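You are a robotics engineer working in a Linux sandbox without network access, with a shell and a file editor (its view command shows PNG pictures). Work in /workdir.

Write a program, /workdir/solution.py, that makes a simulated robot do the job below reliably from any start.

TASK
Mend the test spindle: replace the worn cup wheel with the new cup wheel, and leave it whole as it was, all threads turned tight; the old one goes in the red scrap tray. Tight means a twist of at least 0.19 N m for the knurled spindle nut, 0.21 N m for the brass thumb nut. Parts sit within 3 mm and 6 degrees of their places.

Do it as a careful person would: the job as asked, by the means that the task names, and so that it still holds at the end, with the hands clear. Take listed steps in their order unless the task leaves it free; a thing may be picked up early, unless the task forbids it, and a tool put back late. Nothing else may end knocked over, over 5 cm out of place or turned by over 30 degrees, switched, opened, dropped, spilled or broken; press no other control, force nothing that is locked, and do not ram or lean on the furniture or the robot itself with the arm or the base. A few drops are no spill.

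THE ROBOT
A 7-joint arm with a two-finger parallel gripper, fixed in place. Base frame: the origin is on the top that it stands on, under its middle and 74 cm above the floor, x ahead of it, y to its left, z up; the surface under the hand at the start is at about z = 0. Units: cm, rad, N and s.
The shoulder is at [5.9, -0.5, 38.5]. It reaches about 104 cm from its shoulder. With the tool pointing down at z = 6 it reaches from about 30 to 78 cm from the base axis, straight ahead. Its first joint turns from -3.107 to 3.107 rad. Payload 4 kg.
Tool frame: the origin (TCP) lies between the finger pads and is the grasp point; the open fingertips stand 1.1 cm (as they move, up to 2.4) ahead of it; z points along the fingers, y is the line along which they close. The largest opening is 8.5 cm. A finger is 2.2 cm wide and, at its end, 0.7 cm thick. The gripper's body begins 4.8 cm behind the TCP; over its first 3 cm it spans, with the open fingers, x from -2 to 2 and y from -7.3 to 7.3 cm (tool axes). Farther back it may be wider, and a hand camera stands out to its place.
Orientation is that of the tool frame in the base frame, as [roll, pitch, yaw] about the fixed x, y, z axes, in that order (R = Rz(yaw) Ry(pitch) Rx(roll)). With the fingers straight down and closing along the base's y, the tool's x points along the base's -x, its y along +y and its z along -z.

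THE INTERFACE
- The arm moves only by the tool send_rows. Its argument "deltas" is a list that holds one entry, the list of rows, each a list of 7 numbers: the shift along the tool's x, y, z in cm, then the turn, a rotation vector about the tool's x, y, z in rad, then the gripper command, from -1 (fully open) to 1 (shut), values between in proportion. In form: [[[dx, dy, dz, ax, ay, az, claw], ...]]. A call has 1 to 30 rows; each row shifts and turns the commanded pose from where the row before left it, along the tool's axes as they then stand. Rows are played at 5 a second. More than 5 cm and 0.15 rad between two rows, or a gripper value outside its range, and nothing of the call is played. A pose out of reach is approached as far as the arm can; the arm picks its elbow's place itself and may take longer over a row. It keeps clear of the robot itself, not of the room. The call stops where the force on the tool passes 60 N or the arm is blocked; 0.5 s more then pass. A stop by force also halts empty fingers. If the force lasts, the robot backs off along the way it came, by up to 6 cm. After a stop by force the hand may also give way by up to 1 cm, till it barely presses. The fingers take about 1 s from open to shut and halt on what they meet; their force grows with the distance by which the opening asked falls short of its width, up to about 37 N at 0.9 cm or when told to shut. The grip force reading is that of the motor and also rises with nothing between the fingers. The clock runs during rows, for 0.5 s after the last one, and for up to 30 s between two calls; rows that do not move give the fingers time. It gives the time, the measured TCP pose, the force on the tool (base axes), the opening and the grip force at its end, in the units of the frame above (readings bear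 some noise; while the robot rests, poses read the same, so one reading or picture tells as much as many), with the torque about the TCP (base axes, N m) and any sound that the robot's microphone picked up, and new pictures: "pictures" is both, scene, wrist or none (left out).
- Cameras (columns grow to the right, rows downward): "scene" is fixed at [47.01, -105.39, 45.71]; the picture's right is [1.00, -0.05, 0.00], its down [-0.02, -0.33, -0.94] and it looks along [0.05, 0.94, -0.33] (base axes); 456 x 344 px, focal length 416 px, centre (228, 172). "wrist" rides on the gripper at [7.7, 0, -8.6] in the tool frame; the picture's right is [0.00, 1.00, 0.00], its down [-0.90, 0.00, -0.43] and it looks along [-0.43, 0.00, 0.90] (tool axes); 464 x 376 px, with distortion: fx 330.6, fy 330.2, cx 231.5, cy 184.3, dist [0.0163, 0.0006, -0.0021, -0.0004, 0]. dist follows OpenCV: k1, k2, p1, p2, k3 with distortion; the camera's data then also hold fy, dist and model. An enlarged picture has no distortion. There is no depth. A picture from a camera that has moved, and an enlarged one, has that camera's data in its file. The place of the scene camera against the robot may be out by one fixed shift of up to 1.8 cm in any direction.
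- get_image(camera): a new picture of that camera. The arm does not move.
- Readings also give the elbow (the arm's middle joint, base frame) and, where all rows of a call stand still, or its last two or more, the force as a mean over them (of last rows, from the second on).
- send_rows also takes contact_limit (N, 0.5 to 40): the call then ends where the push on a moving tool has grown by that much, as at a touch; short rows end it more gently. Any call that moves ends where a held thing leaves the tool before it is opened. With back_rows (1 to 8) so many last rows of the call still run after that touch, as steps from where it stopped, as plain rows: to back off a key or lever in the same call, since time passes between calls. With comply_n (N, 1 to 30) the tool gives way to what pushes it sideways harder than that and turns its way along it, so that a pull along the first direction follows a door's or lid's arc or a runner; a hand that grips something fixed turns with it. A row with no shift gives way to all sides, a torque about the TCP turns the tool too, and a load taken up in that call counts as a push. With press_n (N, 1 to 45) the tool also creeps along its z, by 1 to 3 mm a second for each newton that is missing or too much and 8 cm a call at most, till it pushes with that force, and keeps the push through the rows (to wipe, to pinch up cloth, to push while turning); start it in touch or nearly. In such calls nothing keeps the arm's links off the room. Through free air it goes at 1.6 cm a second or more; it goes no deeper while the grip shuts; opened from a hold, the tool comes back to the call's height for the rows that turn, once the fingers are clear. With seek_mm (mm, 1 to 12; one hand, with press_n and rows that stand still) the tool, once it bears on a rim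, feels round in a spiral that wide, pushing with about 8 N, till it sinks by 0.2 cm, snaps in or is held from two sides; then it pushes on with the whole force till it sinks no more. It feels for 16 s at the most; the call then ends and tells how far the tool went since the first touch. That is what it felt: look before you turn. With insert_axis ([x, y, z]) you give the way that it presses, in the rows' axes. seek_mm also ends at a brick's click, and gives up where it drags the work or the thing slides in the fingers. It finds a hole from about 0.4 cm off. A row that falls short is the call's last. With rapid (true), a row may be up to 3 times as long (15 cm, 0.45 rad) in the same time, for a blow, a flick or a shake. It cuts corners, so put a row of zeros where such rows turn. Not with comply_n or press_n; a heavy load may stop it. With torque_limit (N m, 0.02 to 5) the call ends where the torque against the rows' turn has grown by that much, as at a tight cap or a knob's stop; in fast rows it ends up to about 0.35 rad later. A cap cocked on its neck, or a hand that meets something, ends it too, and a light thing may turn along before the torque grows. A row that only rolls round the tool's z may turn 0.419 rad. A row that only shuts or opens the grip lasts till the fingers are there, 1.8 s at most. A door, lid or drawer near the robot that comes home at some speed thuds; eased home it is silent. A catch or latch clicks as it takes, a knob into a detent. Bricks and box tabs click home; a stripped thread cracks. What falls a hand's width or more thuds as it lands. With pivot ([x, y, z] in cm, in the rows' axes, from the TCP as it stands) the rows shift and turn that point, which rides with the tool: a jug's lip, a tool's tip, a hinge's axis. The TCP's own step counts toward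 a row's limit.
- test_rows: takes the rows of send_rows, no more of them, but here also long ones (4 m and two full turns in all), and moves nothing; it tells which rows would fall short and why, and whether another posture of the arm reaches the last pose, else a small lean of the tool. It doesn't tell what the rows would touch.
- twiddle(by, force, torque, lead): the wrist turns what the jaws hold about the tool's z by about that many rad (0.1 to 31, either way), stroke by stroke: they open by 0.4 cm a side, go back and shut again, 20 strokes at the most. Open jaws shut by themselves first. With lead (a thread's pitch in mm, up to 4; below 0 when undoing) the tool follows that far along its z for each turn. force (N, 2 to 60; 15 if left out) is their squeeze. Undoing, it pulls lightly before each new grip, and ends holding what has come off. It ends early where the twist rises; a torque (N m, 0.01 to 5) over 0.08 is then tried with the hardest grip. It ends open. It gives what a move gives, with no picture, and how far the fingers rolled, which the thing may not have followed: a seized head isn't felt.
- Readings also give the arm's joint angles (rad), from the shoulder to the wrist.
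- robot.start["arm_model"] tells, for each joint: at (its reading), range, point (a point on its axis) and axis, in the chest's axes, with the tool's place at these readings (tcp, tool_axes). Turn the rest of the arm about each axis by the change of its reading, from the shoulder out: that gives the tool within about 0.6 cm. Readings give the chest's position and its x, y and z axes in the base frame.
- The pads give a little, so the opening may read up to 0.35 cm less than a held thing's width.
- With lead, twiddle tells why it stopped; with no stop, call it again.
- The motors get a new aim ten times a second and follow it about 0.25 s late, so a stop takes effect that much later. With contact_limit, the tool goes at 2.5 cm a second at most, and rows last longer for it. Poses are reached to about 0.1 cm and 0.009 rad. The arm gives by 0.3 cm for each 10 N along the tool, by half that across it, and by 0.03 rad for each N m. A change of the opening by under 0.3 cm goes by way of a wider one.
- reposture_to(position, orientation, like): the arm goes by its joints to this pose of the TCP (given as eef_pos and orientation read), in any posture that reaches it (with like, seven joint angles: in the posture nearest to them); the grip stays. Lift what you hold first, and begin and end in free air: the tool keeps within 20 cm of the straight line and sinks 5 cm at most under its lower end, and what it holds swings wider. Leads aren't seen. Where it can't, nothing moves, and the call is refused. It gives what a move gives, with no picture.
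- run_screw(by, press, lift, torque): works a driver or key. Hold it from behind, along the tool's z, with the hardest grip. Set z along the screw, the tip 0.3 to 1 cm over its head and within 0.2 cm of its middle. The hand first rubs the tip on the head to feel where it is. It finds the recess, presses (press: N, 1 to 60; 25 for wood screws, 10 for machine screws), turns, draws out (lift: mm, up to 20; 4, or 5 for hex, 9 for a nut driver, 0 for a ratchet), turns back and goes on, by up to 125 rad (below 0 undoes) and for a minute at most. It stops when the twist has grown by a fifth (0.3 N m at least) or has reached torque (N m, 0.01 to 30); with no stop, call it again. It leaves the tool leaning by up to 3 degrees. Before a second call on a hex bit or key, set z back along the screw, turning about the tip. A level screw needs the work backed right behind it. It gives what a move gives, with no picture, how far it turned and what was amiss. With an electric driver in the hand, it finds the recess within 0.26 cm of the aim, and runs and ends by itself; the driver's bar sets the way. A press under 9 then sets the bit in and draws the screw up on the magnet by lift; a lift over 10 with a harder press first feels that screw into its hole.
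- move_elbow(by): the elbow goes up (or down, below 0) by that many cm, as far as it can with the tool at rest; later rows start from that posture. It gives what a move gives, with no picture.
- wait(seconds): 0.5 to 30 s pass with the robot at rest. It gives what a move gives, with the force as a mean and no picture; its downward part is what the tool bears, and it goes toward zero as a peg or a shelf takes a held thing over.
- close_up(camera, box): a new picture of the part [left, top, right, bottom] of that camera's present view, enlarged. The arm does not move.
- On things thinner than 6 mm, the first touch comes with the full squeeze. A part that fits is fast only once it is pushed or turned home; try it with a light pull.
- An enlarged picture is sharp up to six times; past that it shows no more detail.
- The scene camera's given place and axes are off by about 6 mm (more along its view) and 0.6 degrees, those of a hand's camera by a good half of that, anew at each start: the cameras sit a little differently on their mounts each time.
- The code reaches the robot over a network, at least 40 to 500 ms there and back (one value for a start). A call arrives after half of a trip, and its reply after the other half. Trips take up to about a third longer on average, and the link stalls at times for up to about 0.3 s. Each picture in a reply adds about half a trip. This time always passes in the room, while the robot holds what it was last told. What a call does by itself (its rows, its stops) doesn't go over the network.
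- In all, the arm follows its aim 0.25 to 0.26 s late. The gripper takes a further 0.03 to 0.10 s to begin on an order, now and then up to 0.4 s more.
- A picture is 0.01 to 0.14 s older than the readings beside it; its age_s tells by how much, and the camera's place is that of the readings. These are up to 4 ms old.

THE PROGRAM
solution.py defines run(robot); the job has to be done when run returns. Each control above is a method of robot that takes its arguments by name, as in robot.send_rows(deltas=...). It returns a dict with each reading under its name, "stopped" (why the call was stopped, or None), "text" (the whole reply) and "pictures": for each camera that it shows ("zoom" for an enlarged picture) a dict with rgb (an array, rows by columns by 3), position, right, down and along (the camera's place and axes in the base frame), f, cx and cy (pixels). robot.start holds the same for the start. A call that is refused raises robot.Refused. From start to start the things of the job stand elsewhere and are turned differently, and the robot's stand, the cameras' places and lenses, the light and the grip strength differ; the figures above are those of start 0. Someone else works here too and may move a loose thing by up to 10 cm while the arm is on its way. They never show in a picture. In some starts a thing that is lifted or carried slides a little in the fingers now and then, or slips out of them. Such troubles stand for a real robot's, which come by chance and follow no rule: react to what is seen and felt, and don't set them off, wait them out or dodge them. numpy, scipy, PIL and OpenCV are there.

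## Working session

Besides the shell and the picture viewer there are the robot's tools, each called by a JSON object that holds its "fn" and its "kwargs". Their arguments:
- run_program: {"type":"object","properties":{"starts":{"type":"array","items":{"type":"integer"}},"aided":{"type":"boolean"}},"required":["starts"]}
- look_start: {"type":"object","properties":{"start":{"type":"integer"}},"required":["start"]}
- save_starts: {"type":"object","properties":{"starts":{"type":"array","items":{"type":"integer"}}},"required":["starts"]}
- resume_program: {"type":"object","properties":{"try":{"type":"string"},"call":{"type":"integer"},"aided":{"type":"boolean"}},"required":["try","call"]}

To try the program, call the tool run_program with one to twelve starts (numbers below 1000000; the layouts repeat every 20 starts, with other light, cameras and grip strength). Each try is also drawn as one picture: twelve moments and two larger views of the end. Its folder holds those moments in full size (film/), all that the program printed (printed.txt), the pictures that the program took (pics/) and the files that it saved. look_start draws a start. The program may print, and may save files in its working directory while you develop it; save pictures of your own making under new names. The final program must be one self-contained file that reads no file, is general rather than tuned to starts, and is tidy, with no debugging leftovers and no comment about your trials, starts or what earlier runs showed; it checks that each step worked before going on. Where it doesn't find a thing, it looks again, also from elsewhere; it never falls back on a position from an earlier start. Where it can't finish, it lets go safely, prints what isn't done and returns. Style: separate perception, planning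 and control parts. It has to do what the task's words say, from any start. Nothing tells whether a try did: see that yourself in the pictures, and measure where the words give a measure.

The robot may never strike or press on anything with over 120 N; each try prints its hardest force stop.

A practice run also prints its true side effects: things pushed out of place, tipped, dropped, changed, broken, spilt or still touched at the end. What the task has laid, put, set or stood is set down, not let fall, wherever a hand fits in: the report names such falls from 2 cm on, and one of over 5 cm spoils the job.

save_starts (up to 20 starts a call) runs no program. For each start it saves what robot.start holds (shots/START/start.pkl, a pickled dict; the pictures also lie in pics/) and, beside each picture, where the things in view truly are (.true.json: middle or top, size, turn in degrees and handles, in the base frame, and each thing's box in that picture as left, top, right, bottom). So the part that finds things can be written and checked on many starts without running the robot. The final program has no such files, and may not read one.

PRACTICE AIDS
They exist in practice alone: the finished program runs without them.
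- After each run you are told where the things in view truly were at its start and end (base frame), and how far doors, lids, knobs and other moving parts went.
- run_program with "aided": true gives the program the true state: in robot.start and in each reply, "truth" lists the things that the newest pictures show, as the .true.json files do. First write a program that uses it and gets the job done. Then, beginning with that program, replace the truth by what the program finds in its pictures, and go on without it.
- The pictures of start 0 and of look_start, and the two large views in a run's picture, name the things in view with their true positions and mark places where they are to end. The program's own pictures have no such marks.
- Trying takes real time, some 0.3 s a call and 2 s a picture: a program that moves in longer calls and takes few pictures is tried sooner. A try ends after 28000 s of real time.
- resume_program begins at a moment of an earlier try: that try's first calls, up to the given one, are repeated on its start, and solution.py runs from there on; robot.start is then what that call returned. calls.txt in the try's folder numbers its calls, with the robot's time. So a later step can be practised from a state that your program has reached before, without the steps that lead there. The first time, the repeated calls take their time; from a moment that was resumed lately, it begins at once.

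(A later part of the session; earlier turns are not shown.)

```bash
cd /workdir && cat src/20_view.py src/25_eyes.py
```

```text
# =============================================================================
# Perception: fitting the shapes to pictures
# =============================================================================

# Colours, as log ratios against the table: red to green, blue to green, brightness.
TINTS = {
    "table": lambda red, blue, light: (abs(red) < 0.06) & (abs(blue + 0.03) < 0.1) & (light > -0.9),
    "yellow": lambda red, blue, light: (red > -0.1) & (blue < -0.22),
    "yellow or glaring": lambda red, blue, light: (red > -0.2) & ((blue < -0.2) | (light > 0.12)),
    "red": lambda red, blue, light: (red > 0.24) & (blue > -0.12),
    "grey": lambda red, blue, light: (red > -0.2) & (blue - red > 0.06) & (blue < 0.35),
    "black": lambda red, blue, light: (abs(red) < 0.2) & (light < -0.25),
    "grey or blue": lambda red, blue, light: blue - red > 0.08,
}

Sighting = namedtuple("Sighting", "score pose")
NO_SIGHTING = Sighting(0.0, None)


def tones(rgb):
    red, green, blue = np.moveaxis(np.log(cv2.GaussianBlur(np.float32(rgb), (0, 0), 1.0) + 8), -1, 0)
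    return np.dstack([red - green, blue - green, green])


def table_tone(rgb):
    """The commonest of the bright colours in a picture of the bench."""
    tone = tones(rgb).reshape(-1, 3)
    tone = tone[tone[:, 2] > np.percentile(tone[:, 2], 85) - 0.4]
    mode = np.median(tone, axis=0)
    for width in (0.08, 0.05, 0.04):
        off = np.linalg.norm(tone[:, :2] - mode[:2], axis=1)
        mode = np.median(tone[off < off.min() + width], axis=0)
    return mode


def fingertip_reach(gap):
    """How far the fingertips stand ahead of the TCP at this opening."""
    return 2.4 - 0.093 * (max(gap, 1.0) / 2 - 0.5) ** 2


def edge_merit(contrast):
    return contrast ** 2 / (contrast ** 2 + 0.07 ** 2)


def step_across(gx, gy, nx, ny):
    """The step in log colour across a normal, counted only where the edge runs square to it."""
    across, along = (np.sqrt(np.einsum("...i,...i", g, g) / 3) for g in (gx * nx + gy * ny, gy * nx - gx * ny))
    return np.maximum(across - 1.5 * along, 0)


class View:
    """One picture with its camera, its colours and gradients, and the fingers masked out."""

    BEARINGS = 12

    def __init__(self, picture, table, mount=np.zeros(6), tool=None, gap=None):
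        self.rgb = np.asarray(picture["rgb"], np.float32)
        self.focal = np.array([picture["f"], picture.get("fy", picture["f"])])
        self.centre = np.array([picture["cx"], picture["cy"]])
        self.dist = np.array(picture.get("dist", np.zeros(5)), float)
        axes = np.c_[picture["right"], picture["down"], picture["along"]]
        self.stated = Pose(picture["position"], Rotation.from_matrix(axes).as_matrix())
        self.camera = self.stated.nudged(mount)
        self.tool, self.table = tool, table
        self.clear = np.zeros(self.rgb.shape[:2], np.uint8)
        self.clear[3:-3, 3:-3] = 1
        if tool is not None:
            self._mask_fingers(gap)
        smooth = cv2.GaussianBlur(np.log(self.rgb + 20), (0, 0), 1.0)
        self.gradients = [cv2.Sobel(smooth, cv2.CV_32F, *order, scale=0.44) * self.clear[..., None]
                          for order in ((1, 0), (0, 1))]
        self._maps = {}

    def _mask_fingers(self, gap):
        tip, inner = fingertip_reach(gap), gap / 2
        pad = [(1.15, inner, tip), (1.15, inner + 0.9, tip), (1.2, inner, tip - 3.8), (1.2, inner + 2.0, tip - 3.8),
               (0.9, inner + 1.6, tip - 1.0)]
        link = [(1.5, inner, tip - 3.7), (1.5, inner + 2.0, tip - 3.7), (1.5, inner + 4.2, tip - 6.3),
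                (2.0, inner, tip - 7.5), (2.0, inner + 3.5, tip - 7.5)]
        for side in (-1, 1):
            for block in (pad, link):
                corners = [(face * x, side * y, z) for x, y, z in block for face in (-1, 1)]
                self._blank(self.clear, self.tool.apply(corners))

    def _blank(self, mask, points):
        cv2.fillConvexPoly(mask, cv2.convexHull(np.int32(np.clip(self.project(points), -9999, 9999))), 0)

    def project(self, points, camera=None):
        camera = camera or self.camera
        local = (np.asarray(points) - camera.p) @ camera.rot
        xy = local[..., :2] / np.maximum(local[..., 2:], 0.5)
        if self.dist.any():
            k1, k2, p1, p2, _ = self.dist
            x, y = xy[..., 0], xy[..., 1]
            r2 = np.minimum(x * x + y * y, 4.0)
            gain = 1 + k1 * r2 + k2 * r2 * r2
            xy = np.stack([x * gain + 2 * p1 * x * y + p2 * (r2 + 2 * x * x),
                           y * gain + 2 * p2 * x * y + p1 * (r2 + 2 * y * y)], axis=-1)
        return xy * self.focal + self.centre

    def on_plane(self, pixel, z):
        """Where the ray of a pixel meets the level plane at height z (lens distortion left out)."""
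        ray = self.camera.rot @ np.r_[(np.asarray(pixel) - self.centre) / self.focal, 1.0]
        return self.camera.p + ray * (z - self.camera.p[2]) / min(ray[2], -1e-3)

    def scale(self, point):
        """Pixels to the centimetre at a point."""
        return self.focal[0] / max((point - self.camera.p) @ self.camera.axis, 5.0)

    def shows(self, pixels):
        return self.sample(self.clear, pixels, cv2.INTER_NEAREST) > 0

    @staticmethod
    def sample(image, pixels, method=cv2.INTER_LINEAR):
        grid = np.asarray(pixels, np.float32).reshape(-1, pixels.shape[-2], 2)
        return cv2.remap(image, grid, None, method).reshape(pixels.shape[:-1] + image.shape[2:])

    def tinted(self, tint):
        """1 where the picture has this colour."""
        if tint not in self._maps:
            self._maps[tint] = TINTS[tint](*np.moveaxis(tones(self.rgb) - self.table, -1, 0)) * self.clear
        return self._maps[tint]

    def patches(self, tint, z, known=()):
        """(Area in square cm, middle) of each patch of a colour beside the known things, taken to lie at height z."""
        mask = self.tinted(tint).copy()
        for thing in known:
            self._blank(mask, thing.pose.apply(thing.shape.skin))
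        if known:
            mask = cv2.morphologyEx(mask, cv2.MORPH_OPEN, np.ones((5, 5), np.uint8))
        count, _, stats, middles = cv2.connectedComponentsWithStats(mask)
        places = [self.on_plane(middle, z) for middle in middles]
        return [(stats[i, cv2.CC_STAT_AREA] / self.scale(places[i]) ** 2, places[i]) for i in range(1, count)]

    def edge_maps(self, slack):
        """For each bearing of a normal, the merit of the best such edge within slack pixels."""
        if slack not in self._maps:
            disc = cv2.getStructuringElement(cv2.MORPH_ELLIPSE, (2 * slack + 1,) * 2)
            normals = [np.float32(unit(k * np.pi / self.BEARINGS)[:2]) for k in range(self.BEARINGS)]
            self._maps[slack] = [cv2.dilate(np.uint8(255 * edge_merit(step_across(*self.gradients, *normal))), disc)
                                 for normal in normals]
        return self._maps[slack]

    def trace(self, shape, pose, others=()):
        """The edges of a placed shape that this view shows: its own points, pixels, normals."""
        points, tangents = shape.edges(pose.inverse().apply(self.camera.p))
        pixels = self.project(pose.apply(points))
        along = self.project(pose.apply(points + 0.01 * tangents)) - pixels
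        normals = along[:, ::-1] * [1, -1] / (np.linalg.norm(along, axis=1, keepdims=True) + 1e-12)
        keep = self.shows(pixels)
        for other in others:
            back = other.pose.inverse()
            keep &= ~other.shape.hides((back * pose).apply(points), back.apply(self.camera.p))
        return points[keep], pixels[keep], normals[keep], keep.mean()

    def slide(self, thing, pose, reach, others=(), slack=0.06):
        """The best match of a thing's edges and colour, moved level by up to reach cm."""
        _, pixels, normals, share = self.trace(thing.shape, pose, others)
        if share < 0.3:
            return Sighting(0.0, pose)
        middle = pose.apply(thing.shape.skin.mean(axis=0))
        scale = self.scale(middle)
        half = min(int(reach * scale), 150)

        def around(image, pixel):
            return cv2.getRectSubPix(image, (2 * half + 1,) * 2, tuple(map(float, pixel)), patchType=cv2.CV_32F)

        maps = self.edge_maps(max(1, round(slack * scale)))
        bearings = np.round(np.arctan2(normals[:, 1], normals[:, 0]) / np.pi * self.BEARINGS).astype(int)
        edges = sum(around(maps[k % self.BEARINGS], pixel) for k, pixel in zip(bearings, pixels)) / (255 * len(pixels))
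        skin = self.project(pose.apply(thing.shape.skin[::len(thing.shape.skin) // 50]))
        skin = skin[self.shows(skin)]
        colour = sum(around(self.tinted(thing.tint), pixel) for pixel in skin) / max(len(skin), 1)
        score = edges * (0.5 + 0.5 * np.minimum(colour / 0.6, 1)) * min(1.0, 0.4 + share)
        row, column = np.unravel_index(score.argmax(), score.shape)
        pixel = self.project(middle)
        shift = self.on_plane(pixel + [column - half, row - half], middle[2]) - self.on_plane(pixel, middle[2])
        return Sighting(float(score.max()), pose.shifted(shift))

    def nearest_edges(self, pixels, normals, spread):
        """For each pixel, the offset along its normal to a close edge, and a weight from 0 to 1."""
        offsets = np.arange(-np.ceil(2.5 * spread) - 1, np.ceil(2.5 * spread) + 1.1, 0.5)
        line = pixels[:, None] + offsets[:, None] * normals[:, None]
        profile = step_across(*(self.sample(g, line) for g in self.gradients), *normals.T[..., None, None])
        left, middle, right = profile[:, :-2], profile[:, 1:-1], profile[:, 2:]
        peak = (middle > left) & (middle >= right)
        where = offsets[1:-1] + peak * 0.25 * (right - left) / np.maximum(2 * middle - left - right, 1e-6)
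        merit = peak * edge_merit(middle) * np.exp(-0.5 * (where / spread) ** 2)
        best = np.arange(len(pixels)), merit.argmax(axis=1)
        return where[best], merit[best]


def agreement(views, thing, pose, others, reach=0.0, slack=0.06):
    """The mean match of a placed thing in those of the pictures that should show it."""
    scores = [view.slide(thing, pose, reach, others, slack).score for view in views]
    return Sighting(sum(scores) / max(np.count_nonzero(scores), min(len(views), 2)), pose)


def refine(views, thing, pose, leeway, others=(), axes=np.eye(3), coarse=0.15):
    """Least squares pull of a thing's edges onto those of the pictures.

    leeway is how far the pose may be out, along and about the given axes;
    coarse is the first search width in cm.
    """
    leeway = np.array(leeway, float)
    free = np.flatnonzero(leeway)
    pivot = pose.apply(thing.shape.skin.mean(axis=0))
    x = np.zeros(6)

    def moved(step):
        return pose.turned(turn(axes @ step[3:]), pivot).shifted(axes @ step[:3])

    for spreads in ([coarse, coarse, 0.7 * coarse, 0.1], [0.07, 0.05, 0.05], [0.03, 0.02, 0.02]):
        tracks = []
        for view in views:
            points, pixels, normals, share = view.trace(thing.shape, moved(x), others)
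            if share:
                slope = np.stack([((view.project(moved(x + probe).apply(points)) - pixels) * normals).sum(axis=1)
                                  for probe in 1e-4 * np.eye(6)[free]], axis=1) / 1e-4
                tracks.append((view, points, normals, slope, view.scale(pivot)))
        for spread in spreads:
            matrix = np.diag(leeway[free] ** -2.0)
            pull = -matrix @ x[free]
            for view, points, normals, slope, scale in tracks:
                offsets, weights = view.nearest_edges(view.project(moved(x).apply(points)), normals,
                                                      max(spread * scale, 1.0))
                weights = weights / max(0.06 * scale, 1.5) ** 2
                matrix += slope.T @ (slope * weights[:, None])
                pull += slope.T @ (offsets * weights)
            x[free] += np.linalg.solve(matrix, pull)
    return agreement(views, thing, moved(x), others)


def ranked(sightings):
    return sorted(sightings, key=lambda sighting: -sighting.score)


def best(sightings):
    return max(sightings, key=lambda sighting: sighting.score, default=NO_SIGHTING)



def can_rest(shape, pose, others, slack=0.5):
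    """Could the shape lie so, give or take slack cm in height: borne by something, and not inside anything?"""
    points = pose.apply(shape.skin)
    lowest = points[:, 2].min()
    inside = any(other.shape.contains(other.pose.inverse().apply(points + slack * UP)).mean() > 0.04
                 for other in others)
    gaps = (other.shape.tree.query(other.pose.inverse().apply(points[::3]), distance_upper_bound=4)[0].min()
            for other in others)
    return lowest > -slack and not inside and any(gap < 0.8 + slack for gap in chain([lowest], gaps))


def sweep(view, thing, tipped, others):
    """Rough sightings of a thing at different places of a picture, the best first; its look-alikes are left out."""
    rows, columns = view.clear.shape
    shape, rots = thing.shape, thing.shape.attitudes(tipped, 1.5 if tipped else 0.7)
    slack = max(0.2, 0.06 * shape.radius * tipped)
    colour = cv2.boxFilter(np.float32(view.tinted(thing.tint)), -1, (96, 96), normalize=False)
    found = []
    for column, row, z in lattice(np.linspace(36, columns - 36, 7), np.linspace(36, rows - 36, 6), thing.perches):
        point = at(view.on_plane((column, row), z + shape.height / 2), z)
        scale = view.scale(point)
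        if np.hypot(*point[:2]) < 120 and colour[int(row), int(column)] > (1.5 + 0.2 * shape.radius ** 2) * scale ** 2:
            found += ranked(view.slide(thing, shape.resting(point, rot), 38 / scale, (), slack) for rot in rots)[:2]
    found = [sighting for sighting in found if can_rest(shape, sighting.pose, others, 2.0)]
    taken = [view.project(other.middle) for other in others
             if abs(other.shape.radius - shape.radius) < 0.8 and other.pose.p[2] < 1]
    for sighting in ranked(view.slide(thing, pose, 1.0, others, 0.75 * slack) for _, pose in ranked(found)[:60]):
        middle = sighting.pose.apply(shape.middle)
        pixel, apart = view.project(middle), 0.7 * shape.radius * view.scale(middle)
        if all(np.linalg.norm(pixel - other) > apart for other in taken):
            taken.append(pixel)
            yield sighting


def triangulate(views, thing, point, others):
    """How a thing lies that the first picture shows toward this point, from pictures taken at several places."""
    first, shape, found = views[0], thing.shape, []
    heights = np.arange(0, 1.3 * max(thing.perches) + 0.1, 0.8)

    def placed(toward, rot, levels, slack):
        rise = shape.resting(np.zeros(3), rot).apply(shape.middle)[2]
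        poses = [shape.resting(at(first.on_plane(first.project(toward), z + rise), z), rot) for z in levels]
        return [pose for z, pose in zip(levels, poses) if z == 0 or can_rest(shape, pose, others, slack)]

    def conviction(sighting):
        """Of poses that fit about as well, the one that explains more edges is the true one."""
        cells = first.trace(shape, sighting.pose)[1] // (0.3 * first.scale(point))
        return sighting.score * len(np.unique(cells, axis=0)) ** 0.25

    for tipped in (False, True):
        slack = max(0.15, 0.04 * shape.radius * tipped)
        rough = ranked(best(first.slide(thing, pose, 1.0 + 0.3 * shape.radius, others, slack)
                            for pose in placed(point, rot, thing.perches, 2.5)) for rot in shape.attitudes(tipped))
        deep = ranked(best(agreement(views, thing, pose, others, 2 * slack, 0.8 * slack)
                           for pose in placed(guess.apply(shape.middle), guess.rot, heights, 1.0))
                      for _, guess in rough[:10] if guess)
        fine = [refine(views, thing, pose, thing.leeway, others, coarse=1.35 * slack) for _, pose in deep[:6] if pose]
        found += [sighting for sighting in fine if sighting.score > 0.9 or can_rest(shape, sighting.pose, others)]
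        if best(found).score > 0.9:
            break
    return max(found, key=conviction, default=NO_SIGHTING)


class Eyes:
    """The cameras, and what can be measured with them from where the arm stands."""

    SURE = 0.6
    MOUNT_LEEWAY = (0.3, 0.3, 0.7, 0.006, 0.006, 0.006)

    def __init__(self, robot, arm, station):
        self.robot, self.arm, self.station = robot, arm, station
        first = robot.start["pictures"]["wrist"]
        self.lens = View(first, table_tone(first["rgb"]))
        self.on_tool = arm.tool.inverse() * self.lens.stated
        self.table, self.mount, self.marks = self.lens.table, np.zeros(6), []

    def scene(self):
        picture = self.robot.get_image(camera="scene")["pictures"]["scene"]
        return View(picture, table_tone(picture["rgb"]))

    def look(self, point=None, radius=0.0):
        """A picture from the hand, enlarged round the point if one is given."""
        box = None
        if point is not None:
            camera = (self.arm.tool * self.on_tool).nudged(self.mount)
            size = np.array(self.lens.clear.shape[::-1])
            half = size * max(radius * self.lens.focal[0] / np.linalg.norm(point - camera.p) / size[1], 1 / 12)
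            if half[1] < 0.4 * size[1]:
                middle = np.clip(self.lens.project(point, camera), half, size - half)
                box = [int(edge) for edge in np.r_[middle - half, middle + half]]
        if box:
            picture = self.robot.close_up(camera="wrist", box=box)["pictures"]["zoom"]
        else:
            picture = self.robot.get_image(camera="wrist")["pictures"]["wrist"]
        return View(picture, self.table, self.mount, self.arm.tool, self.arm.gap)

    def look_at(self, thing, pose):
        return self.look(pose.apply(thing.shape.middle), 1.3 * thing.shape.radius + 1.0)

    def balance(self, bare_points):
        """Learn the table's colour in the hand camera, from places known to be bare."""
        view = self.look()
        pixels = view.project(bare_points)
        pixels = pixels[view.shows(pixels)]
        self.table = table_tone(view.sample(view.rgb, pixels)[None] if len(pixels) > 50 else view.rgb)

    def spot_spindle(self):
        """Find the spindle by its hood, anywhere under the hand."""
        view, hood = self.look(), self.station.hood
        top = hood.seat.p[2] + Hood.TOP
        found = best(view.slide(hood, Pose(at(middle, hood.seat.p[2] + rise), turn(UP * heading)), 3.5, slack=0.25)
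                     for area, middle in view.patches("yellow", top) if area > 60
                     for heading in np.radians(np.arange(0, 360, 4)) for rise in (-0.7, 0.7))
        if found.score < self.SURE:
            return False
        self.station.fixture.pose = found.pose.at_height(0)
        return self.calibrate(hood, 1.5, view)

    def calibrate(self, part, reach, view=None):
        """Add a sight of a seated part, and solve for the spindle's frame and the camera's mount."""
        station = self.station
        seat = station.seat(part)
        view = view or self.look_at(part, seat)
        rough = best(view.slide(part, seat.shifted(UP * rise * reach), reach, slack=0.1 * reach)
                     for rise in (0, -0.5, 0.5, -1, 1))
        found = refine([view], part, rough.pose, (0.5, 0.5, 1, 0, 0, 0.1), coarse=0.2 * reach)
        if found.score < 0.75:
            return False
        points, pixels, _, _ = view.trace(part.shape, found.pose)
        self.marks.append((view, part.seat.apply(points[::4]), pixels[::4], 0.12 * view.scale(found.pose.p)))

        def frame_of(x):
            return station.frame.nudged([x[6], x[7], 0, 0, 0, x[8]])

        def misfit(x):
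            misses = [(seen.project(frame_of(x).apply(marks), seen.stated.nudged(x[:6])) - spots) / blur
                      for seen, marks, spots, blur in self.marks]
            return np.r_[np.vstack(misses).ravel(), x[:6] / self.MOUNT_LEEWAY]

        solved = least_squares(misfit, np.r_[self.mount, 0, 0, 0], loss="soft_l1", f_scale=0.3, x_scale="jac").x
        self.mount, station.fixture.pose = solved[:6], frame_of(solved)
        return True

    def confirm(self, thing, reach=1.0, leeway=(0.3, 0.3, 0.3, 0.05, 0.05, 0.1), sinks=()):
        """Is the thing within reach cm of its pose, or clearly lower by one of the sinks? If so, that is renewed."""
        others, leeway = self.station.others(thing), np.minimum(leeway, thing.leeway)
        view = self.look_at(thing, thing.pose)

        def fitted(guess):
            rough = best(view.slide(thing, guess.spun(spin), reach, others, slack=0.12)
                         for spin in ((0, -0.07, 0.07) if thing.shape.repeat else (0,)))
            return best(refine([view], thing, pose, leeway, others, self.arm.tool.rot if leeway[2] else np.eye(3))
                        for pose in (guess, rough.pose))

        found = fitted(thing.pose)
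        lower = best(fitted(thing.pose.shifted(-UP * sink)) for sink in sinks if found.score < 0.8)
        if lower.score > found.score + 0.1:
            found = lower
        trace("confirm", thing.name, found)
        if found.score > self.SURE:
            thing.pose = found.pose
        return found.score > self.SURE

    def candidates(self, thing, view):
        """Points at which a picture from the hand may show the thing, the likeliest first."""
        shape, others = thing.shape, self.station.others(thing)
        found = list(sweep(view, thing, False, others))
        yield from (pose.apply(shape.middle) for score, pose in found if score > 0.85)
        if thing.pose:
            yield thing.middle
            strays = [middle for area, middle in view.patches(thing.tint, shape.height / 2, others)
                      if 0.5 < area / shape.radius ** 2 < 6]
            yield from sorted(strays, key=partial(flat_distance, thing.middle))[:4]
            found += sweep(view, thing, True, others)
            found.sort(key=lambda sighting: 0.005 * flat_distance(sighting.pose.p, thing.middle) - sighting.score)
        yield from (pose.apply(shape.middle) for score, pose in found if score > 0.55)

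    def settle(self, thing, point, views):
        """Do these pictures agree on the thing? If so, its pose is renewed."""
        score, pose = triangulate(views, thing, point, self.station.others(thing))
        trace("settle", thing.name, Sighting(score, pose))
        if score < self.SURE + 0.06:
            return False
        if pose.tilt < 0.06:
            pose = pose.turned(swing(pose.axis, UP), pose.apply(thing.shape.middle))
        lowest = thing.shape.lowest(pose)
        thing.pose, thing.lost = pose.shifted(-UP * lowest * (lowest < 0.3)), False
        return True

    def hints(self, thing):
        """The places at which the fixed camera seems to show the thing."""
        found = sweep(self.scene(), thing, False, self.station.others(thing))
        return [pose.p for score, pose in found if score > 0.75][:3]
```

```bash
cd /workdir && python - <<'E'
from PIL import Image, ImageDraw
import glob
fs=sorted(glob.glob('runs/043_start75/pics/*.png'))[11:]
W,H=320,260
im=Image.new('RGB',(W*5,H*((len(fs)+4)//5)))
for i,f in enumerate(fs):
    a=Image.open(f).convert('RGB').resize((W,H)); ImageDraw.Draw(a).text((3,3),f.split('/')[-1],fill=(255,0,255))
    im.paste(a,((i%5)*W,(i//5)*H))
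im.save('/tmp/m75.png')
E
```

```text
(no output)
```

View /tmp/m75.png

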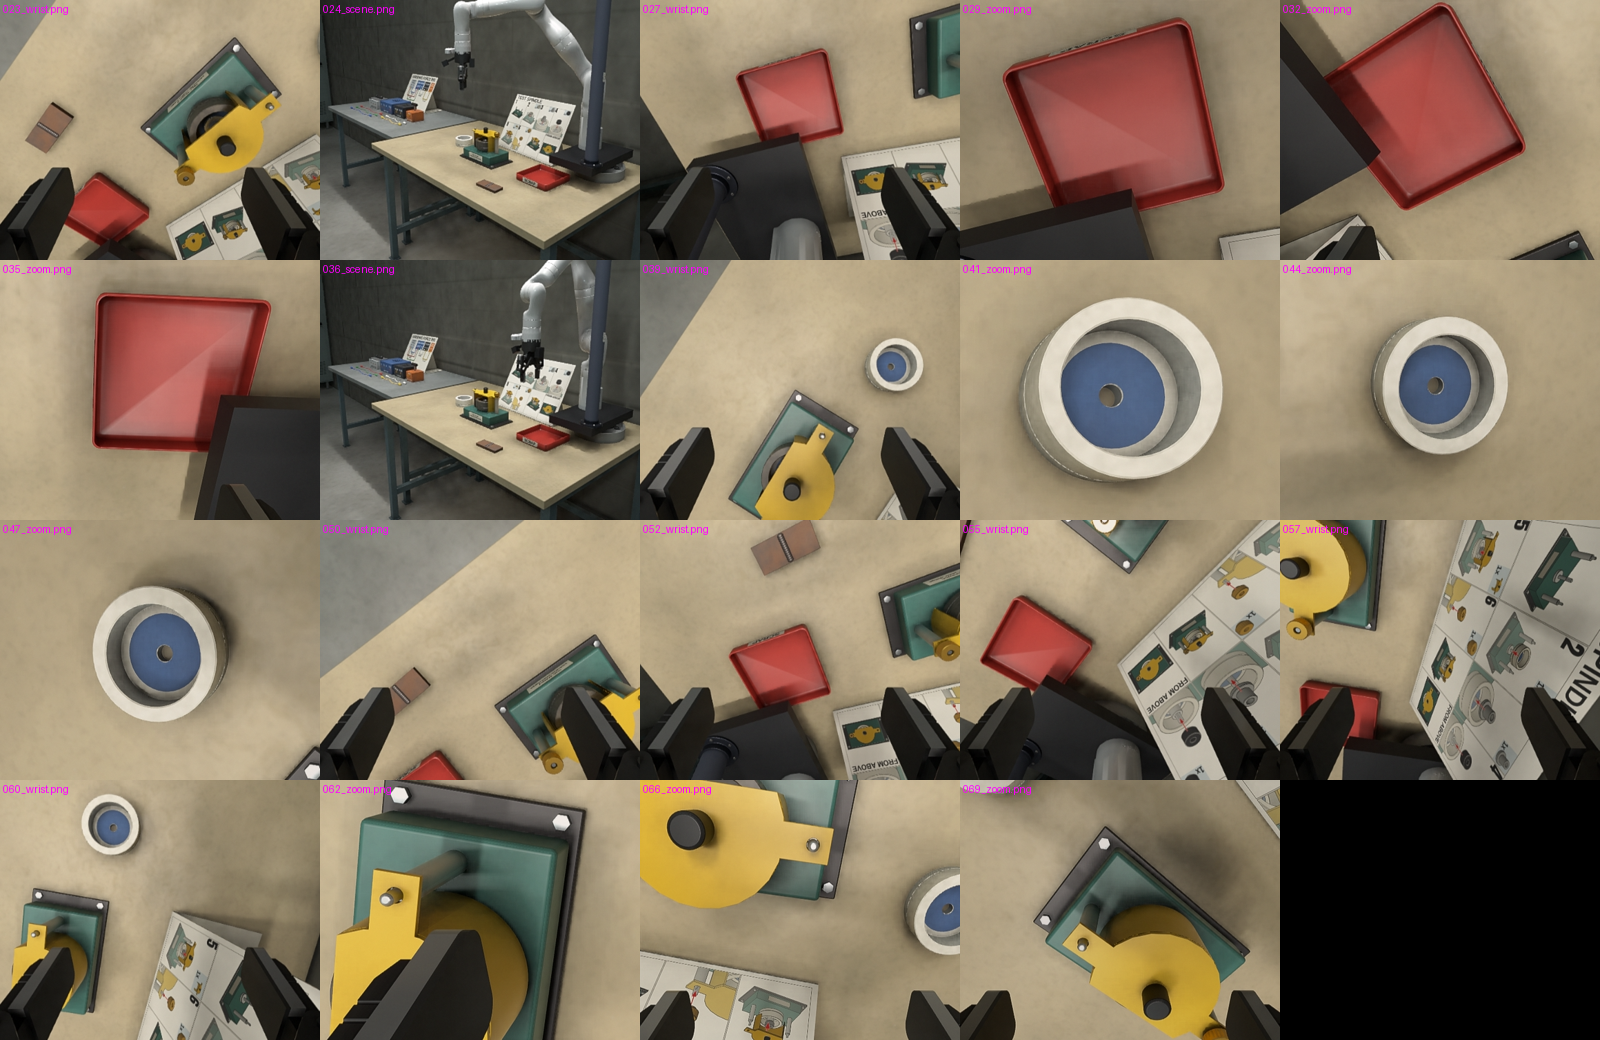

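```bash
cd /workdir && cat src/30_plan.py src/40_arm.py
```

```text
# =============================================================================
# Planning: reach, free room, grips and routes
# =============================================================================

class Reach:
    """Where the arm can put its tool, and ways there that keep its joints in range."""

    UPPER_ARM, FOREARM, HAND = 42.1, 31.4, 31.0
    LONGEST, NEAREST, BEND, ROLL = 71.8, 25.0, 1.8, 2.45

    def __init__(self, start):
        joints = np.array(start["arm_model"]["point"]) + start["chest position"]
        self.shoulder = at(joints[0], joints[1, 2])

    def bearing(self, point):
        return float(np.arctan2(point[1] - self.shoulder[1], point[0] - self.shoulder[0]))

    def distance(self, point):
        return flat_distance(point, self.shoulder)

    def point(self, bearing, distance, z):
        return at(self.shoulder + distance * unit(bearing), z)

    def polar(self, pose, wrist=0.0):
        """A tool pose as bearing, distance, height, roll against the bearing (near the wrist's angle), and lean."""
        bearing, lean = self.bearing(pose.p), swing(-UP, pose.axis)
        roll = wrist + wrap(Pose(pose.p, lean.T @ pose.rot).heading - bearing - wrist)
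        return np.r_[bearing, self.distance(pose.p), pose.p[2], roll, turn(-UP * bearing) @ rotvec_of(lean)]

    def pose(self, polar):
        lean = turn(turn(UP * polar[0]) @ polar[4:])
        return Pose(self.point(*polar[:3]), lean @ pointing_down(polar[0] + polar[3]))

    def arc(self, start, end, wrist):
        """Poses from start to end that go round the robot and never wind the wrist through its stop."""
        a, b = self.polar(start, wrist), self.polar(end)
        count = int(max(np.linalg.norm(end.p - start.p) / 2.0,
                        (abs(b[0] + b[3] - a[0] - a[3]) + np.linalg.norm(b[4:] - a[4:])) / 0.135)) + 1
        return [self.pose(polar) for polar in np.linspace(a, b, count + 1)]

    def drawn_in(self, pose):
        """The pose, or the one nearer to the robot that the stretched arm just reaches."""
        wrist = pose.p - self.HAND * pose.axis
        limit = np.sqrt(self.LONGEST ** 2 - (wrist[2] - self.shoulder[2]) ** 2)
        return pose.shifted(unit(self.bearing(wrist)) * min(limit - self.distance(wrist), 0))

    def strain(self, pose):
        """Near 0 for an easy pose, and infinite for one that the arm cannot take."""
        wrist, slant = pose.p - self.HAND * pose.axis, np.pi - pose.tilt
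        stretch, near = np.linalg.norm(wrist - self.shoulder), min(self.distance(wrist), self.distance(pose.p) + 7)
        if stretch > self.LONGEST or near < self.NEAREST or slant > 1.2:
            return np.inf
        dip = np.arccos((self.FOREARM ** 2 + stretch ** 2 - self.UPPER_ARM ** 2) / (2 * self.FOREARM * stretch))
        hinge = unit(self.bearing(wrist) + np.pi / 2)
        forearm = turn(dip * hinge) @ (wrist - self.shoulder) / stretch
        roll = abs(self.polar(pose)[3]) + 0.6 * max(slant - 0.3, 0)
        if forearm @ pose.axis < np.cos(self.BEND) or roll > self.ROLL:
            return np.inf
        return (0.15 * roll + 4 * max(roll - 1.9, 0) + 0.3 * max(stretch - 67, 0) + 0.3 * max(34 - near, 0)
                + 3 * slant + 10 * abs(pose.rot[2, 1]) + 20 * max(0.3 - np.cross(forearm, pose.axis) @ hinge, 0))

    def overlook(self, point, z, roll=0.0):
        """A pose at height z from which the hand camera sees the point."""
        bearing, distance = np.clip(self.bearing(point), -1.5, 1.5), self.distance(point)
        stand = np.clip(distance, 34, 68 - z / 4)
        lean = max(np.arctan2(distance - stand, z), 0) * unit(-np.pi / 2)
        return self.pose(np.r_[bearing, stand, z, roll, lean])

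    def posture(self, pose):
        """Joint angles with the elbow straight up, near those that reach the pose."""
        polar = self.polar(pose)
        return [float(polar[0]), 0.45, 0.0, 1.45, 0.0, 1.25, float(polar[3])]


def hand_blocks(gap, shut=None):
    """The hand's half at y > 0 as boxes (low and high corner, tool frame), with what the fingers sweep to shut."""
    tip, inner = fingertip_reach(gap), gap / 2
    finger = [((-side, (shut or gap) / 2, tip - far), (side, inner + thick, tip - near)) for near, far, side, thick in
              ((0, 0.5, 1.1, 0.9), (0.5, 1.7, 1.1, 1.4), (1.7, 3.8, 1.2, 1.9), (3.8, 5, 1.8, 3), (5, 7, 2, 4))]
    knuckles = ((-2.5, 0, -10), (2.5, min(inner + 5, 7.8), -4.5))
    body = ((-4.2, 0, -14), (4.2, 4.2, -7.6))
    plug_and_camera = ((-5.8, 0, -14), (10.2, 2.2, -7.6))
    wrist = [((-5.2, 0, -17), (8, 5.2, -13.5)), ((-5.2, 0, -24), (5.2, 5.2, -17)), ((-7, 0, -36), (7, 7, -24))]
    return np.array([*finger, knuckles, body, plug_and_camera, *wrist])


def hand_points(gap):
    half = np.vstack([lattice(*(np.linspace(a, b, int((b - a) / 3) + 2) for a, b in block.T))
                      for block in hand_blocks(gap)])
    return np.vstack([half, half * [1, -1, 1]])


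LINE_OF_SIGHT = np.array([((4, 0, -7.6), (8, 1, -4.5)), ((2.5, 0, -4.5), (5.5, 1, -1.5))])


def clearances(blocks, tool, points):
    """For each box of the hand, its distance from the nearest of the points; below 0 if that lies inside."""
    local = tool.inverse().apply(points)
    local[:, 1] = abs(local[:, 1])
    local = local[(abs(local[:, 0] - 2) < 12) & (local[:, 1] < 10)].T
    return np.maximum(blocks[:, 0, :, None] - local, local - blocks[:, 1, :, None]).max(axis=1).min(axis=1, initial=9)


class Planner:
    """Chooses places, grips and routes from what has been seen of the bench."""

    PAD = 1.5  # how far ahead of the TCP the pads pinch
    CELL, HALF = 0.5, 120.0
    WORKPLACE = ((-45, -30, 0), (45, 18, 0))  # its corners, in the spindle's frame
    TILTS = (0.0, 0.3, 0.5, 1.62, 1.9, 3.14)  # for setting a part down: to end upright, on its side, or upside down

    def __init__(self, station, reach):
        self.station, self.reach = station, reach
        span = np.arange(-self.HALF, self.HALF + self.CELL / 2, self.CELL)
        self.cells = lattice(span, span, [0.0]).reshape(len(span), len(span), 3)
        self.bare = np.zeros(self.cells.shape[:2], bool)
        self.failed_grips, self.keep_clear = [], []

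    # ---- the map of the bench

    def note_table(self, view):
        """Mark what the picture shows as bare table."""
        seen = view.sample(view.tinted("table"), view.project(self.cells), cv2.INTER_NEAREST)
        self.bare |= cv2.morphologyEx(seen, cv2.MORPH_OPEN, np.ones((7, 7), np.uint8)).astype(bool)

    def note_under(self, thing):
        """Mark the table under and just round a known thing."""
        covered, points = np.zeros(self.bare.shape, np.uint8), thing.pose.apply(thing.shape.skin)
        cv2.fillConvexPoly(covered, cv2.convexHull(np.int32(np.c_[self._index(points)[::-1]])), 1)
        self.bare |= self._widened(covered).astype(bool)

    def note_unknown(self, point, radius):
        """Mark a place where something may lie unseen."""
        self.bare &= self._distances(point) > radius

    def _index(self, points):
        cells = np.clip(np.round((points[..., :2] + self.HALF) / self.CELL), 0, len(self.cells) - 1).astype(int)
        return cells[..., 1], cells[..., 0]

    def _distances(self, point):
        return np.linalg.norm(self.cells - at(point, 0), axis=2)

    @staticmethod
    def _widened(heights):
        return cv2.dilate(heights, cv2.getStructuringElement(cv2.MORPH_ELLIPSE, (9, 9)))

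    def ground(self):
        """Heights of the unknown: what was not seen bare counts as low, and a tall card leans behind the spindle."""
        behind = self.station.frame.inverse().apply(self.cells)[..., 1]
        return np.float32(np.clip(2.5 * (behind - np.where(self.bare, 22, 13)), np.where(self.bare, 0, 2.5), 27))

    def obstacles(self, without):
        """Points on all that is known, but for one thing."""
        return np.vstack([thing.pose.apply(thing.shape.skin) for thing in self.station.others(without)])

    def relief(self, without):
        heights, points = self.ground(), self.obstacles(without)
        np.maximum.at(heights, self._index(points), points[:, 2])
        return heights

    def within_workplace(self, point):
        """The nearest point of the bench round the spindle, over which the arm has room to move."""
        frame = self.station.frame
        return frame.apply(np.clip(frame.inverse().apply(point), *self.WORKPLACE))

    def on_bench(self, thing, point):
        """Could the thing lie here, or is this too far off, or a picture of it on the card?"""
        return (flat_distance(point, self.within_workplace(point)) < 12
                and self.ground()[self._distances(point) < thing.shape.radius + 2].min(initial=99) < 8)

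    def just_over_table(self, part):
        points = part.pose.apply(part.shape.skin)
        return points[:, 2].min() < 3.5 and self.relief(part)[self._index(points)].max() <= 0

    # ---- routes

    def route(self, across, gap, part=None, held=None):
        """The poses raised clear of everything: a held part stays low, and an empty hand well above loose things."""
        points, relief = hand_points(gap), self._widened(self.relief(part))
        if part:
            points = np.vstack([points, held.apply(part.shape.skin)])
        swept = np.array([pose.at_height(0).apply(points) for pose in across])
        needed = maximum_filter1d((relief[self._index(swept)] - swept[..., 2]).max(axis=1), 3)
        needed += part.headroom if part else 1.6
        for point in self.keep_clear:
            needed = np.maximum(needed, [(point[2] + 3) * (flat_distance(pose.p, point) < 6) for pose in across])
        if part:
            heights = np.minimum(np.maximum.accumulate(needed), np.maximum.accumulate(needed[::-1])[::-1])
        else:
            cruise = max(needed.max(), 15 * (flat_distance(across[0].p, across[-1].p) > 3))
            heights = [max(pose.p[2], cruise) for pose in across]
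        return [self.reach.drawn_in(pose.at_height(z)) for pose, z in zip(across, heights)]

    def hood_passage(self):
        """The hood's way from over its pins to the front. Turned half round, it passes low with its open side."""
        corners = [(0, self.station.hood.pin_top + 0.7), (0, 10.7), (-6.8, 10.7), (-7, 5.9), (-10.7, 5.9), (-11, 2.2),
                   (-12.5, 1.6)]
        return [self.station.frame * Pose([0, y, z]).spun(np.pi) for y, z in corners]

    # ---- grips and places

    def _ranked(self, part, options):
        """The tool poses among (pose, cost) that the arm can take without touching anything, the easiest first."""
        options = [(pose, cost + self.reach.strain(pose)) for pose, cost in options]
        options = [(pose, cost) for pose, cost in options if cost < np.inf]
        if not options:
            return []
        blocks, hand = hand_blocks(part.opening, min(part.pinch.width, 1.7)), hand_points(part.opening)
        ground, obstacles, rated = self.ground(), self.obstacles(part), []
        for pose, cost in options:
            points = pose.apply(hand)
            sunk = (ground[self._index(points)] - points[:, 2]).max()
            clear = clearances(blocks, pose, obstacles)
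            if points[:, 2].min() > -0.1 and sunk < 2.7 and clear.min() > -0.3:
                crowding = 0.7 * np.maximum(np.linspace(1.5, 4.5, len(clear)) - clear, 0).sum()
                blind = 6 * (clearances(LINE_OF_SIGHT, pose, obstacles).min() < 0)
                rated.append((cost + crowding + blind + max(sunk, 0), np.maximum(0.25 - clear, 0).sum(), pose))
        least = min((grazing for _, grazing, _ in rated), default=0)
        return [pose for _, grazing, pose in sorted(rated, key=lambda entry: entry[0] + 20 * entry[1])
                if grazing < least + 0.4]

    def grips(self, part):
        """Tool poses that pinch the part, one for each kind of hold; a square one comes before a slanted one."""
        pose, pinch, holds, options = part.pose, part.pinch, {}, []
        if not part.shape.repeat:
            pose = Pose(pose.p, turn(UP * np.arctan2(pose.axis[1], pose.axis[0])) @ turn([0, pose.tilt, 0]))
        floor, tips = part.shape.lowest(pose), lattice([-1.1, 1.1], np.array([-0.5, 0.5]) * part.opening, [2.4])
        most = 0 if self.station.on_pin(part) else pinch.leans[1]
        leans = [lean for lean in np.arange(-20, 20) * np.pi / 20 if pinch.leans[0] <= abs(lean) <= most]
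        for spin, out, lean in lattice(np.arange(24) * np.pi / 12, np.unique([-pinch.out, pinch.out]), leans):
            grip = Pose(UP * pinch.height, pointing_down(spin, lean)) * Pose([0, out, -self.PAD])
            tool = pose * grip.shifted(UP * max(pinch.height - 0.9 - grip.apply(tips)[:, 2].min(), 0))
            lack = max(floor + 0.25 - tool.apply(tips)[:, 2].min(), 0)
            if lack < 1.3 and (out == 0 or part.shape.contains(grip.apply(UP * self.PAD))):
                tool = tool.shifted(UP * lack)
                askew = bool(part.shape.repeat) and abs(np.cos(spin)) > 0.1
                failures = sum(np.linalg.norm(tool.apply(tips) - other.apply(tips)) < 3 for other in self.failed_grips)
                options.append((tool, 6 * askew + 8 * (lean != 0) + 4 * lack + 10 * failures))
                holds[tool] = (out, lean, spin * part.shape.repeat)
        firsts = {}
        for tool in self._ranked(part, options):
            firsts.setdefault(holds[tool], tool)
        return list(firsts.values())

    def choose_grip(self, part, goals):
        """The best grip that can put the part at one of the goals, or else at the best resting place, or None."""
        choices = []
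        for pinch in part.pinches:
            part.pinch = pinch
            choices += [(pinch, grip) for grip in self.grips(part)]
        for group in chain([goals], self.resting_places(part)):
            for pinch, grip in choices:
                part.pinch = pinch
                if self.suits(part, grip.inverse() * part.pose, group):
                    return grip
        return None

    def suits(self, part, held, goals):
        """Can this hold put the part at one of the goals? On the spindle, it has to be square and free to turn."""
        to_seat = any(part.shape.lowest(goal) > Fixture.TOP for goal in goals[:1])
        if not goals or to_seat and held.tilt < np.pi - 0.13:
            return False
        if part is self.station.hood and (to_seat or self.station.over_seat(part)):
            if not all(self.placings(part, held, [place]) for place in self.hood_passage()):
                return False
        return bool(self.placings(part, held, goals))

    def placings(self, part, held, goals):
        """Tool poses that put the held part at one of the goals, turned any way if it is round."""
        spins = [0.0] if part.shape.repeat else np.arange(24) * np.pi / 12
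        backs = [Pose(np.zeros(3)).spun(spin) * held.inverse() for spin in spins]
        return self._ranked(part, [(goal * back, 0.3 * rank) for rank, goal in enumerate(goals) for back in backs])

    def free_spots(self, part):
        """Bare places within easy reach and clear of everything else, the handiest first."""
        station, near, foot = self.station, part.middle, min(part.shape.radius, Hood.DISC)
        if part is station.hood:
            near = station.frame.apply([-14, -19, 0])
        elif flat_distance(near, station.frame.p) < 5:
            near = station.frame.apply([0, -8, 0])
        room = cv2.distanceTransform(np.uint8(self._widened(self.relief(part)) <= 0), cv2.DIST_L2, 5) * self.CELL
        spare = np.where(room > 0, room + 1.5, 0) - foot
        out, behind = self._distances(self.reach.shoulder), station.frame.inverse().apply(self.cells)[..., 1]
        cost = (self._distances(near) + 6 * np.maximum(4.0 - spare, 0) + 3 * np.maximum(abs(out - 50) - 12, 0)
                + 2 * np.maximum(behind - 3, 0))
        cost[(spare < 1) | (out < 33) | (out > 66 + part.pinch.out) | (self.cells[..., 0] < 12)] = np.inf
        for point in [station.tray.pose.p, *self.keep_clear]:
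            cost[self._distances(point) < 7 + foot] = np.inf
        spots = []
        while len(spots) < 6 and np.isfinite(cost.min()):
            spots.append(self.cells[np.unravel_index(cost.argmin(), cost.shape)])
            cost[self._distances(spots[-1]) < 7] = np.inf
        return spots

    def resting_places(self, part):
        """Groups of poses in which the part can be left on the table, from the best to the worst."""
        spots = self.free_spots(part)
        for tilt in self.TILTS:
            for spot in spots:
                if part.shape.repeat and not tilt:
                    headings = part.pose.heading + np.array([0, 0.5, -0.5, 1, -1, 1.6, -1.6, 2.3, -2.3, 3])
                else:
                    headings = self.reach.bearing(spot) + np.array([0, 3.1, 0.4, -0.4, 2.7, -2.7] if tilt else [0])
                yield [part.shape.resting(spot, turn(UP * heading) @ turn([way * tilt, 0, 0]))
                       for heading in headings for way in ((1, -1) if tilt and part.shape.repeat else (1,))]

    def tray_goals(self):
        """Places for a wheel in the tray that can be reached from above, past the robot's stand."""
        tray, shifts = self.station.tray.pose, np.linspace(-2.3, 2.3, 5)
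        points = tray.apply(lattice(shifts, shifts, [Tray.FLOOR]))
        lack = np.maximum(WHEEL_SHAPE.radius + 1.8 - STAND_SHAPE.clearance(points), 0)
        order = np.argsort(np.linalg.norm(points - tray.p, axis=1))
        return [Pose(points[i], tray.rot) for i in order if lack[i] < lack.min() + 0.2][:9]



# =============================================================================
# Control: the arm, and the skills built on it
# =============================================================================

class Setback(Exception):
    """Something went amiss that a new look and a new try may put right."""


class Arm:
    """Sends rows, and keeps track of the pose that the robot is aiming at."""

    OPEN = 8.5

    def __init__(self, robot):
        self.robot, self.claw = robot, -1.0
        self._read(robot.start)
        self.aim = self.tool

    def _read(self, reply):
        self.tool = Pose(reply["eef_pos"], Rotation.from_euler("xyz", reply["orientation"]).as_matrix())
        self.force = np.array(reply.get("mean force", reply["force"]), float)
        self.twist, self.gap = reply["moment"][2], reply["finger_gap"]
        self.joints = np.array(reply["joint angles"])
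        self.stopped = reply["stopped"] or ("out of reach" if "out of reach" in reply["text"] else None)
        trace("reply", reply)

    def play(self, steps, still=2, **limits):
        """Play steps (shift and turn, in the tool's axes), then stand still. False if a limit ended them."""
        steps = [*steps, *[np.zeros(6)] * still]
        for first in range(0, len(steps), 30):
            batch = steps[first:first + 30]
            self._read(self.robot.send_rows(deltas=[[[*map(float, step), self.claw] for step in batch]], **limits))
            if self.stopped:
                self.aim = self.tool
                return False
            for step in batch:
                self.aim = self.aim.nudged(step)
        return True

    def follow(self, corners, stride=3.0, still=2, **limits):
        """Go through the poses in straight lines, stride cm to the row."""
        steps, aim = [], self.aim
        for corner in corners:
            off = aim.inverse() * corner
            count = int(max(np.linalg.norm(off.p) / stride, np.linalg.norm(rotvec_of(off.rot)) / 0.14)) + 1
            for left in range(count, 0, -1):
                off = aim.inverse() * corner
                steps.append(np.r_[np.round(off.p / left, 2),
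                                   np.radians(np.round(np.degrees(rotvec_of(off.rot)) / left, 2))])
                aim = aim.nudged(steps[-1])
        return self.play(steps, still, **limits)

    def move(self, *corners, **limits):
        """A move through free air, after which the measured pose trims the aim."""
        if not self.follow(corners, **limits):
            raise Setback(f"a move ended early ({self.stopped.split(';')[0]})")
        off = self.aim.inverse() * self.tool
        self.aim = self.aim.nudged(0.4 * np.r_[off.p, rotvec_of(off.rot)])

    def probe(self, shift, limit, stride=0.12):
        """Go straight on until the push grows by limit N; True if something was met."""
        start = self.aim
        if self.follow([start.shifted(shift)], stride, still=0, contact_limit=limit):
            return False
        self.aim = start.shifted(shift * ((self.tool.p - start.p) @ shift) / (shift @ shift))
        return True

    def roll(self, angle, sink=0.0, stride=0.35, **limits):
        """Turn about the tool's z, clockwise from above, going sink cm along it. False if a limit ended it."""
        count = int(abs(angle) / stride) + 1
        sinks = np.diff(np.round(np.linspace(0, sink, count + 1), 2))
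        step = np.radians(np.round(np.degrees(angle / count), 2))
        return self.play([np.array([0, 0, dz, 0, 0, step]) for dz in sinks], **limits)

    def rest(self):
        """Stand still, and give the mean force on the tool."""
        self.play([], still=3)
        return self.force

    def seek(self):
        """Feel round for a hole under the held thing."""
        self.play([], still=3, press_n=8, seek_mm=4)
        self.aim = self.tool

    def set_gap(self, gap):
        claw = float(np.clip(1 - 2 * gap / self.OPEN, -1, 1))
        if claw != self.claw:
            self.claw = claw
            self.play([], still=2)

    def loosen(self):
        """Open the fingers a little if they are shut on anything."""
        if self.claw == 1:
            self.set_gap(self.gap + 1.5)

    @property
    def contorted(self):
        """Has the elbow drifted far to one side, or the wrist flipped over?"""
        return abs(self.joints[2]) > 1.3 or self.joints[5] < 0

    def raise_elbow(self):
        with suppress(self.robot.Refused):
            self._read(self.robot.move_elbow(by=30))

    def reposture(self, pose, like):
        """Go to the pose in a posture like this one; False if the robot finds no way."""
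        try:
            self._read(self.robot.reposture_to(position=pose.p.tolist(), like=like,
                                               orientation=Rotation.from_matrix(pose.rot).as_euler("xyz").tolist()))
        except self.robot.Refused:
            return False
        self.aim = self.tool if self.stopped else pose
        return not self.stopped
```

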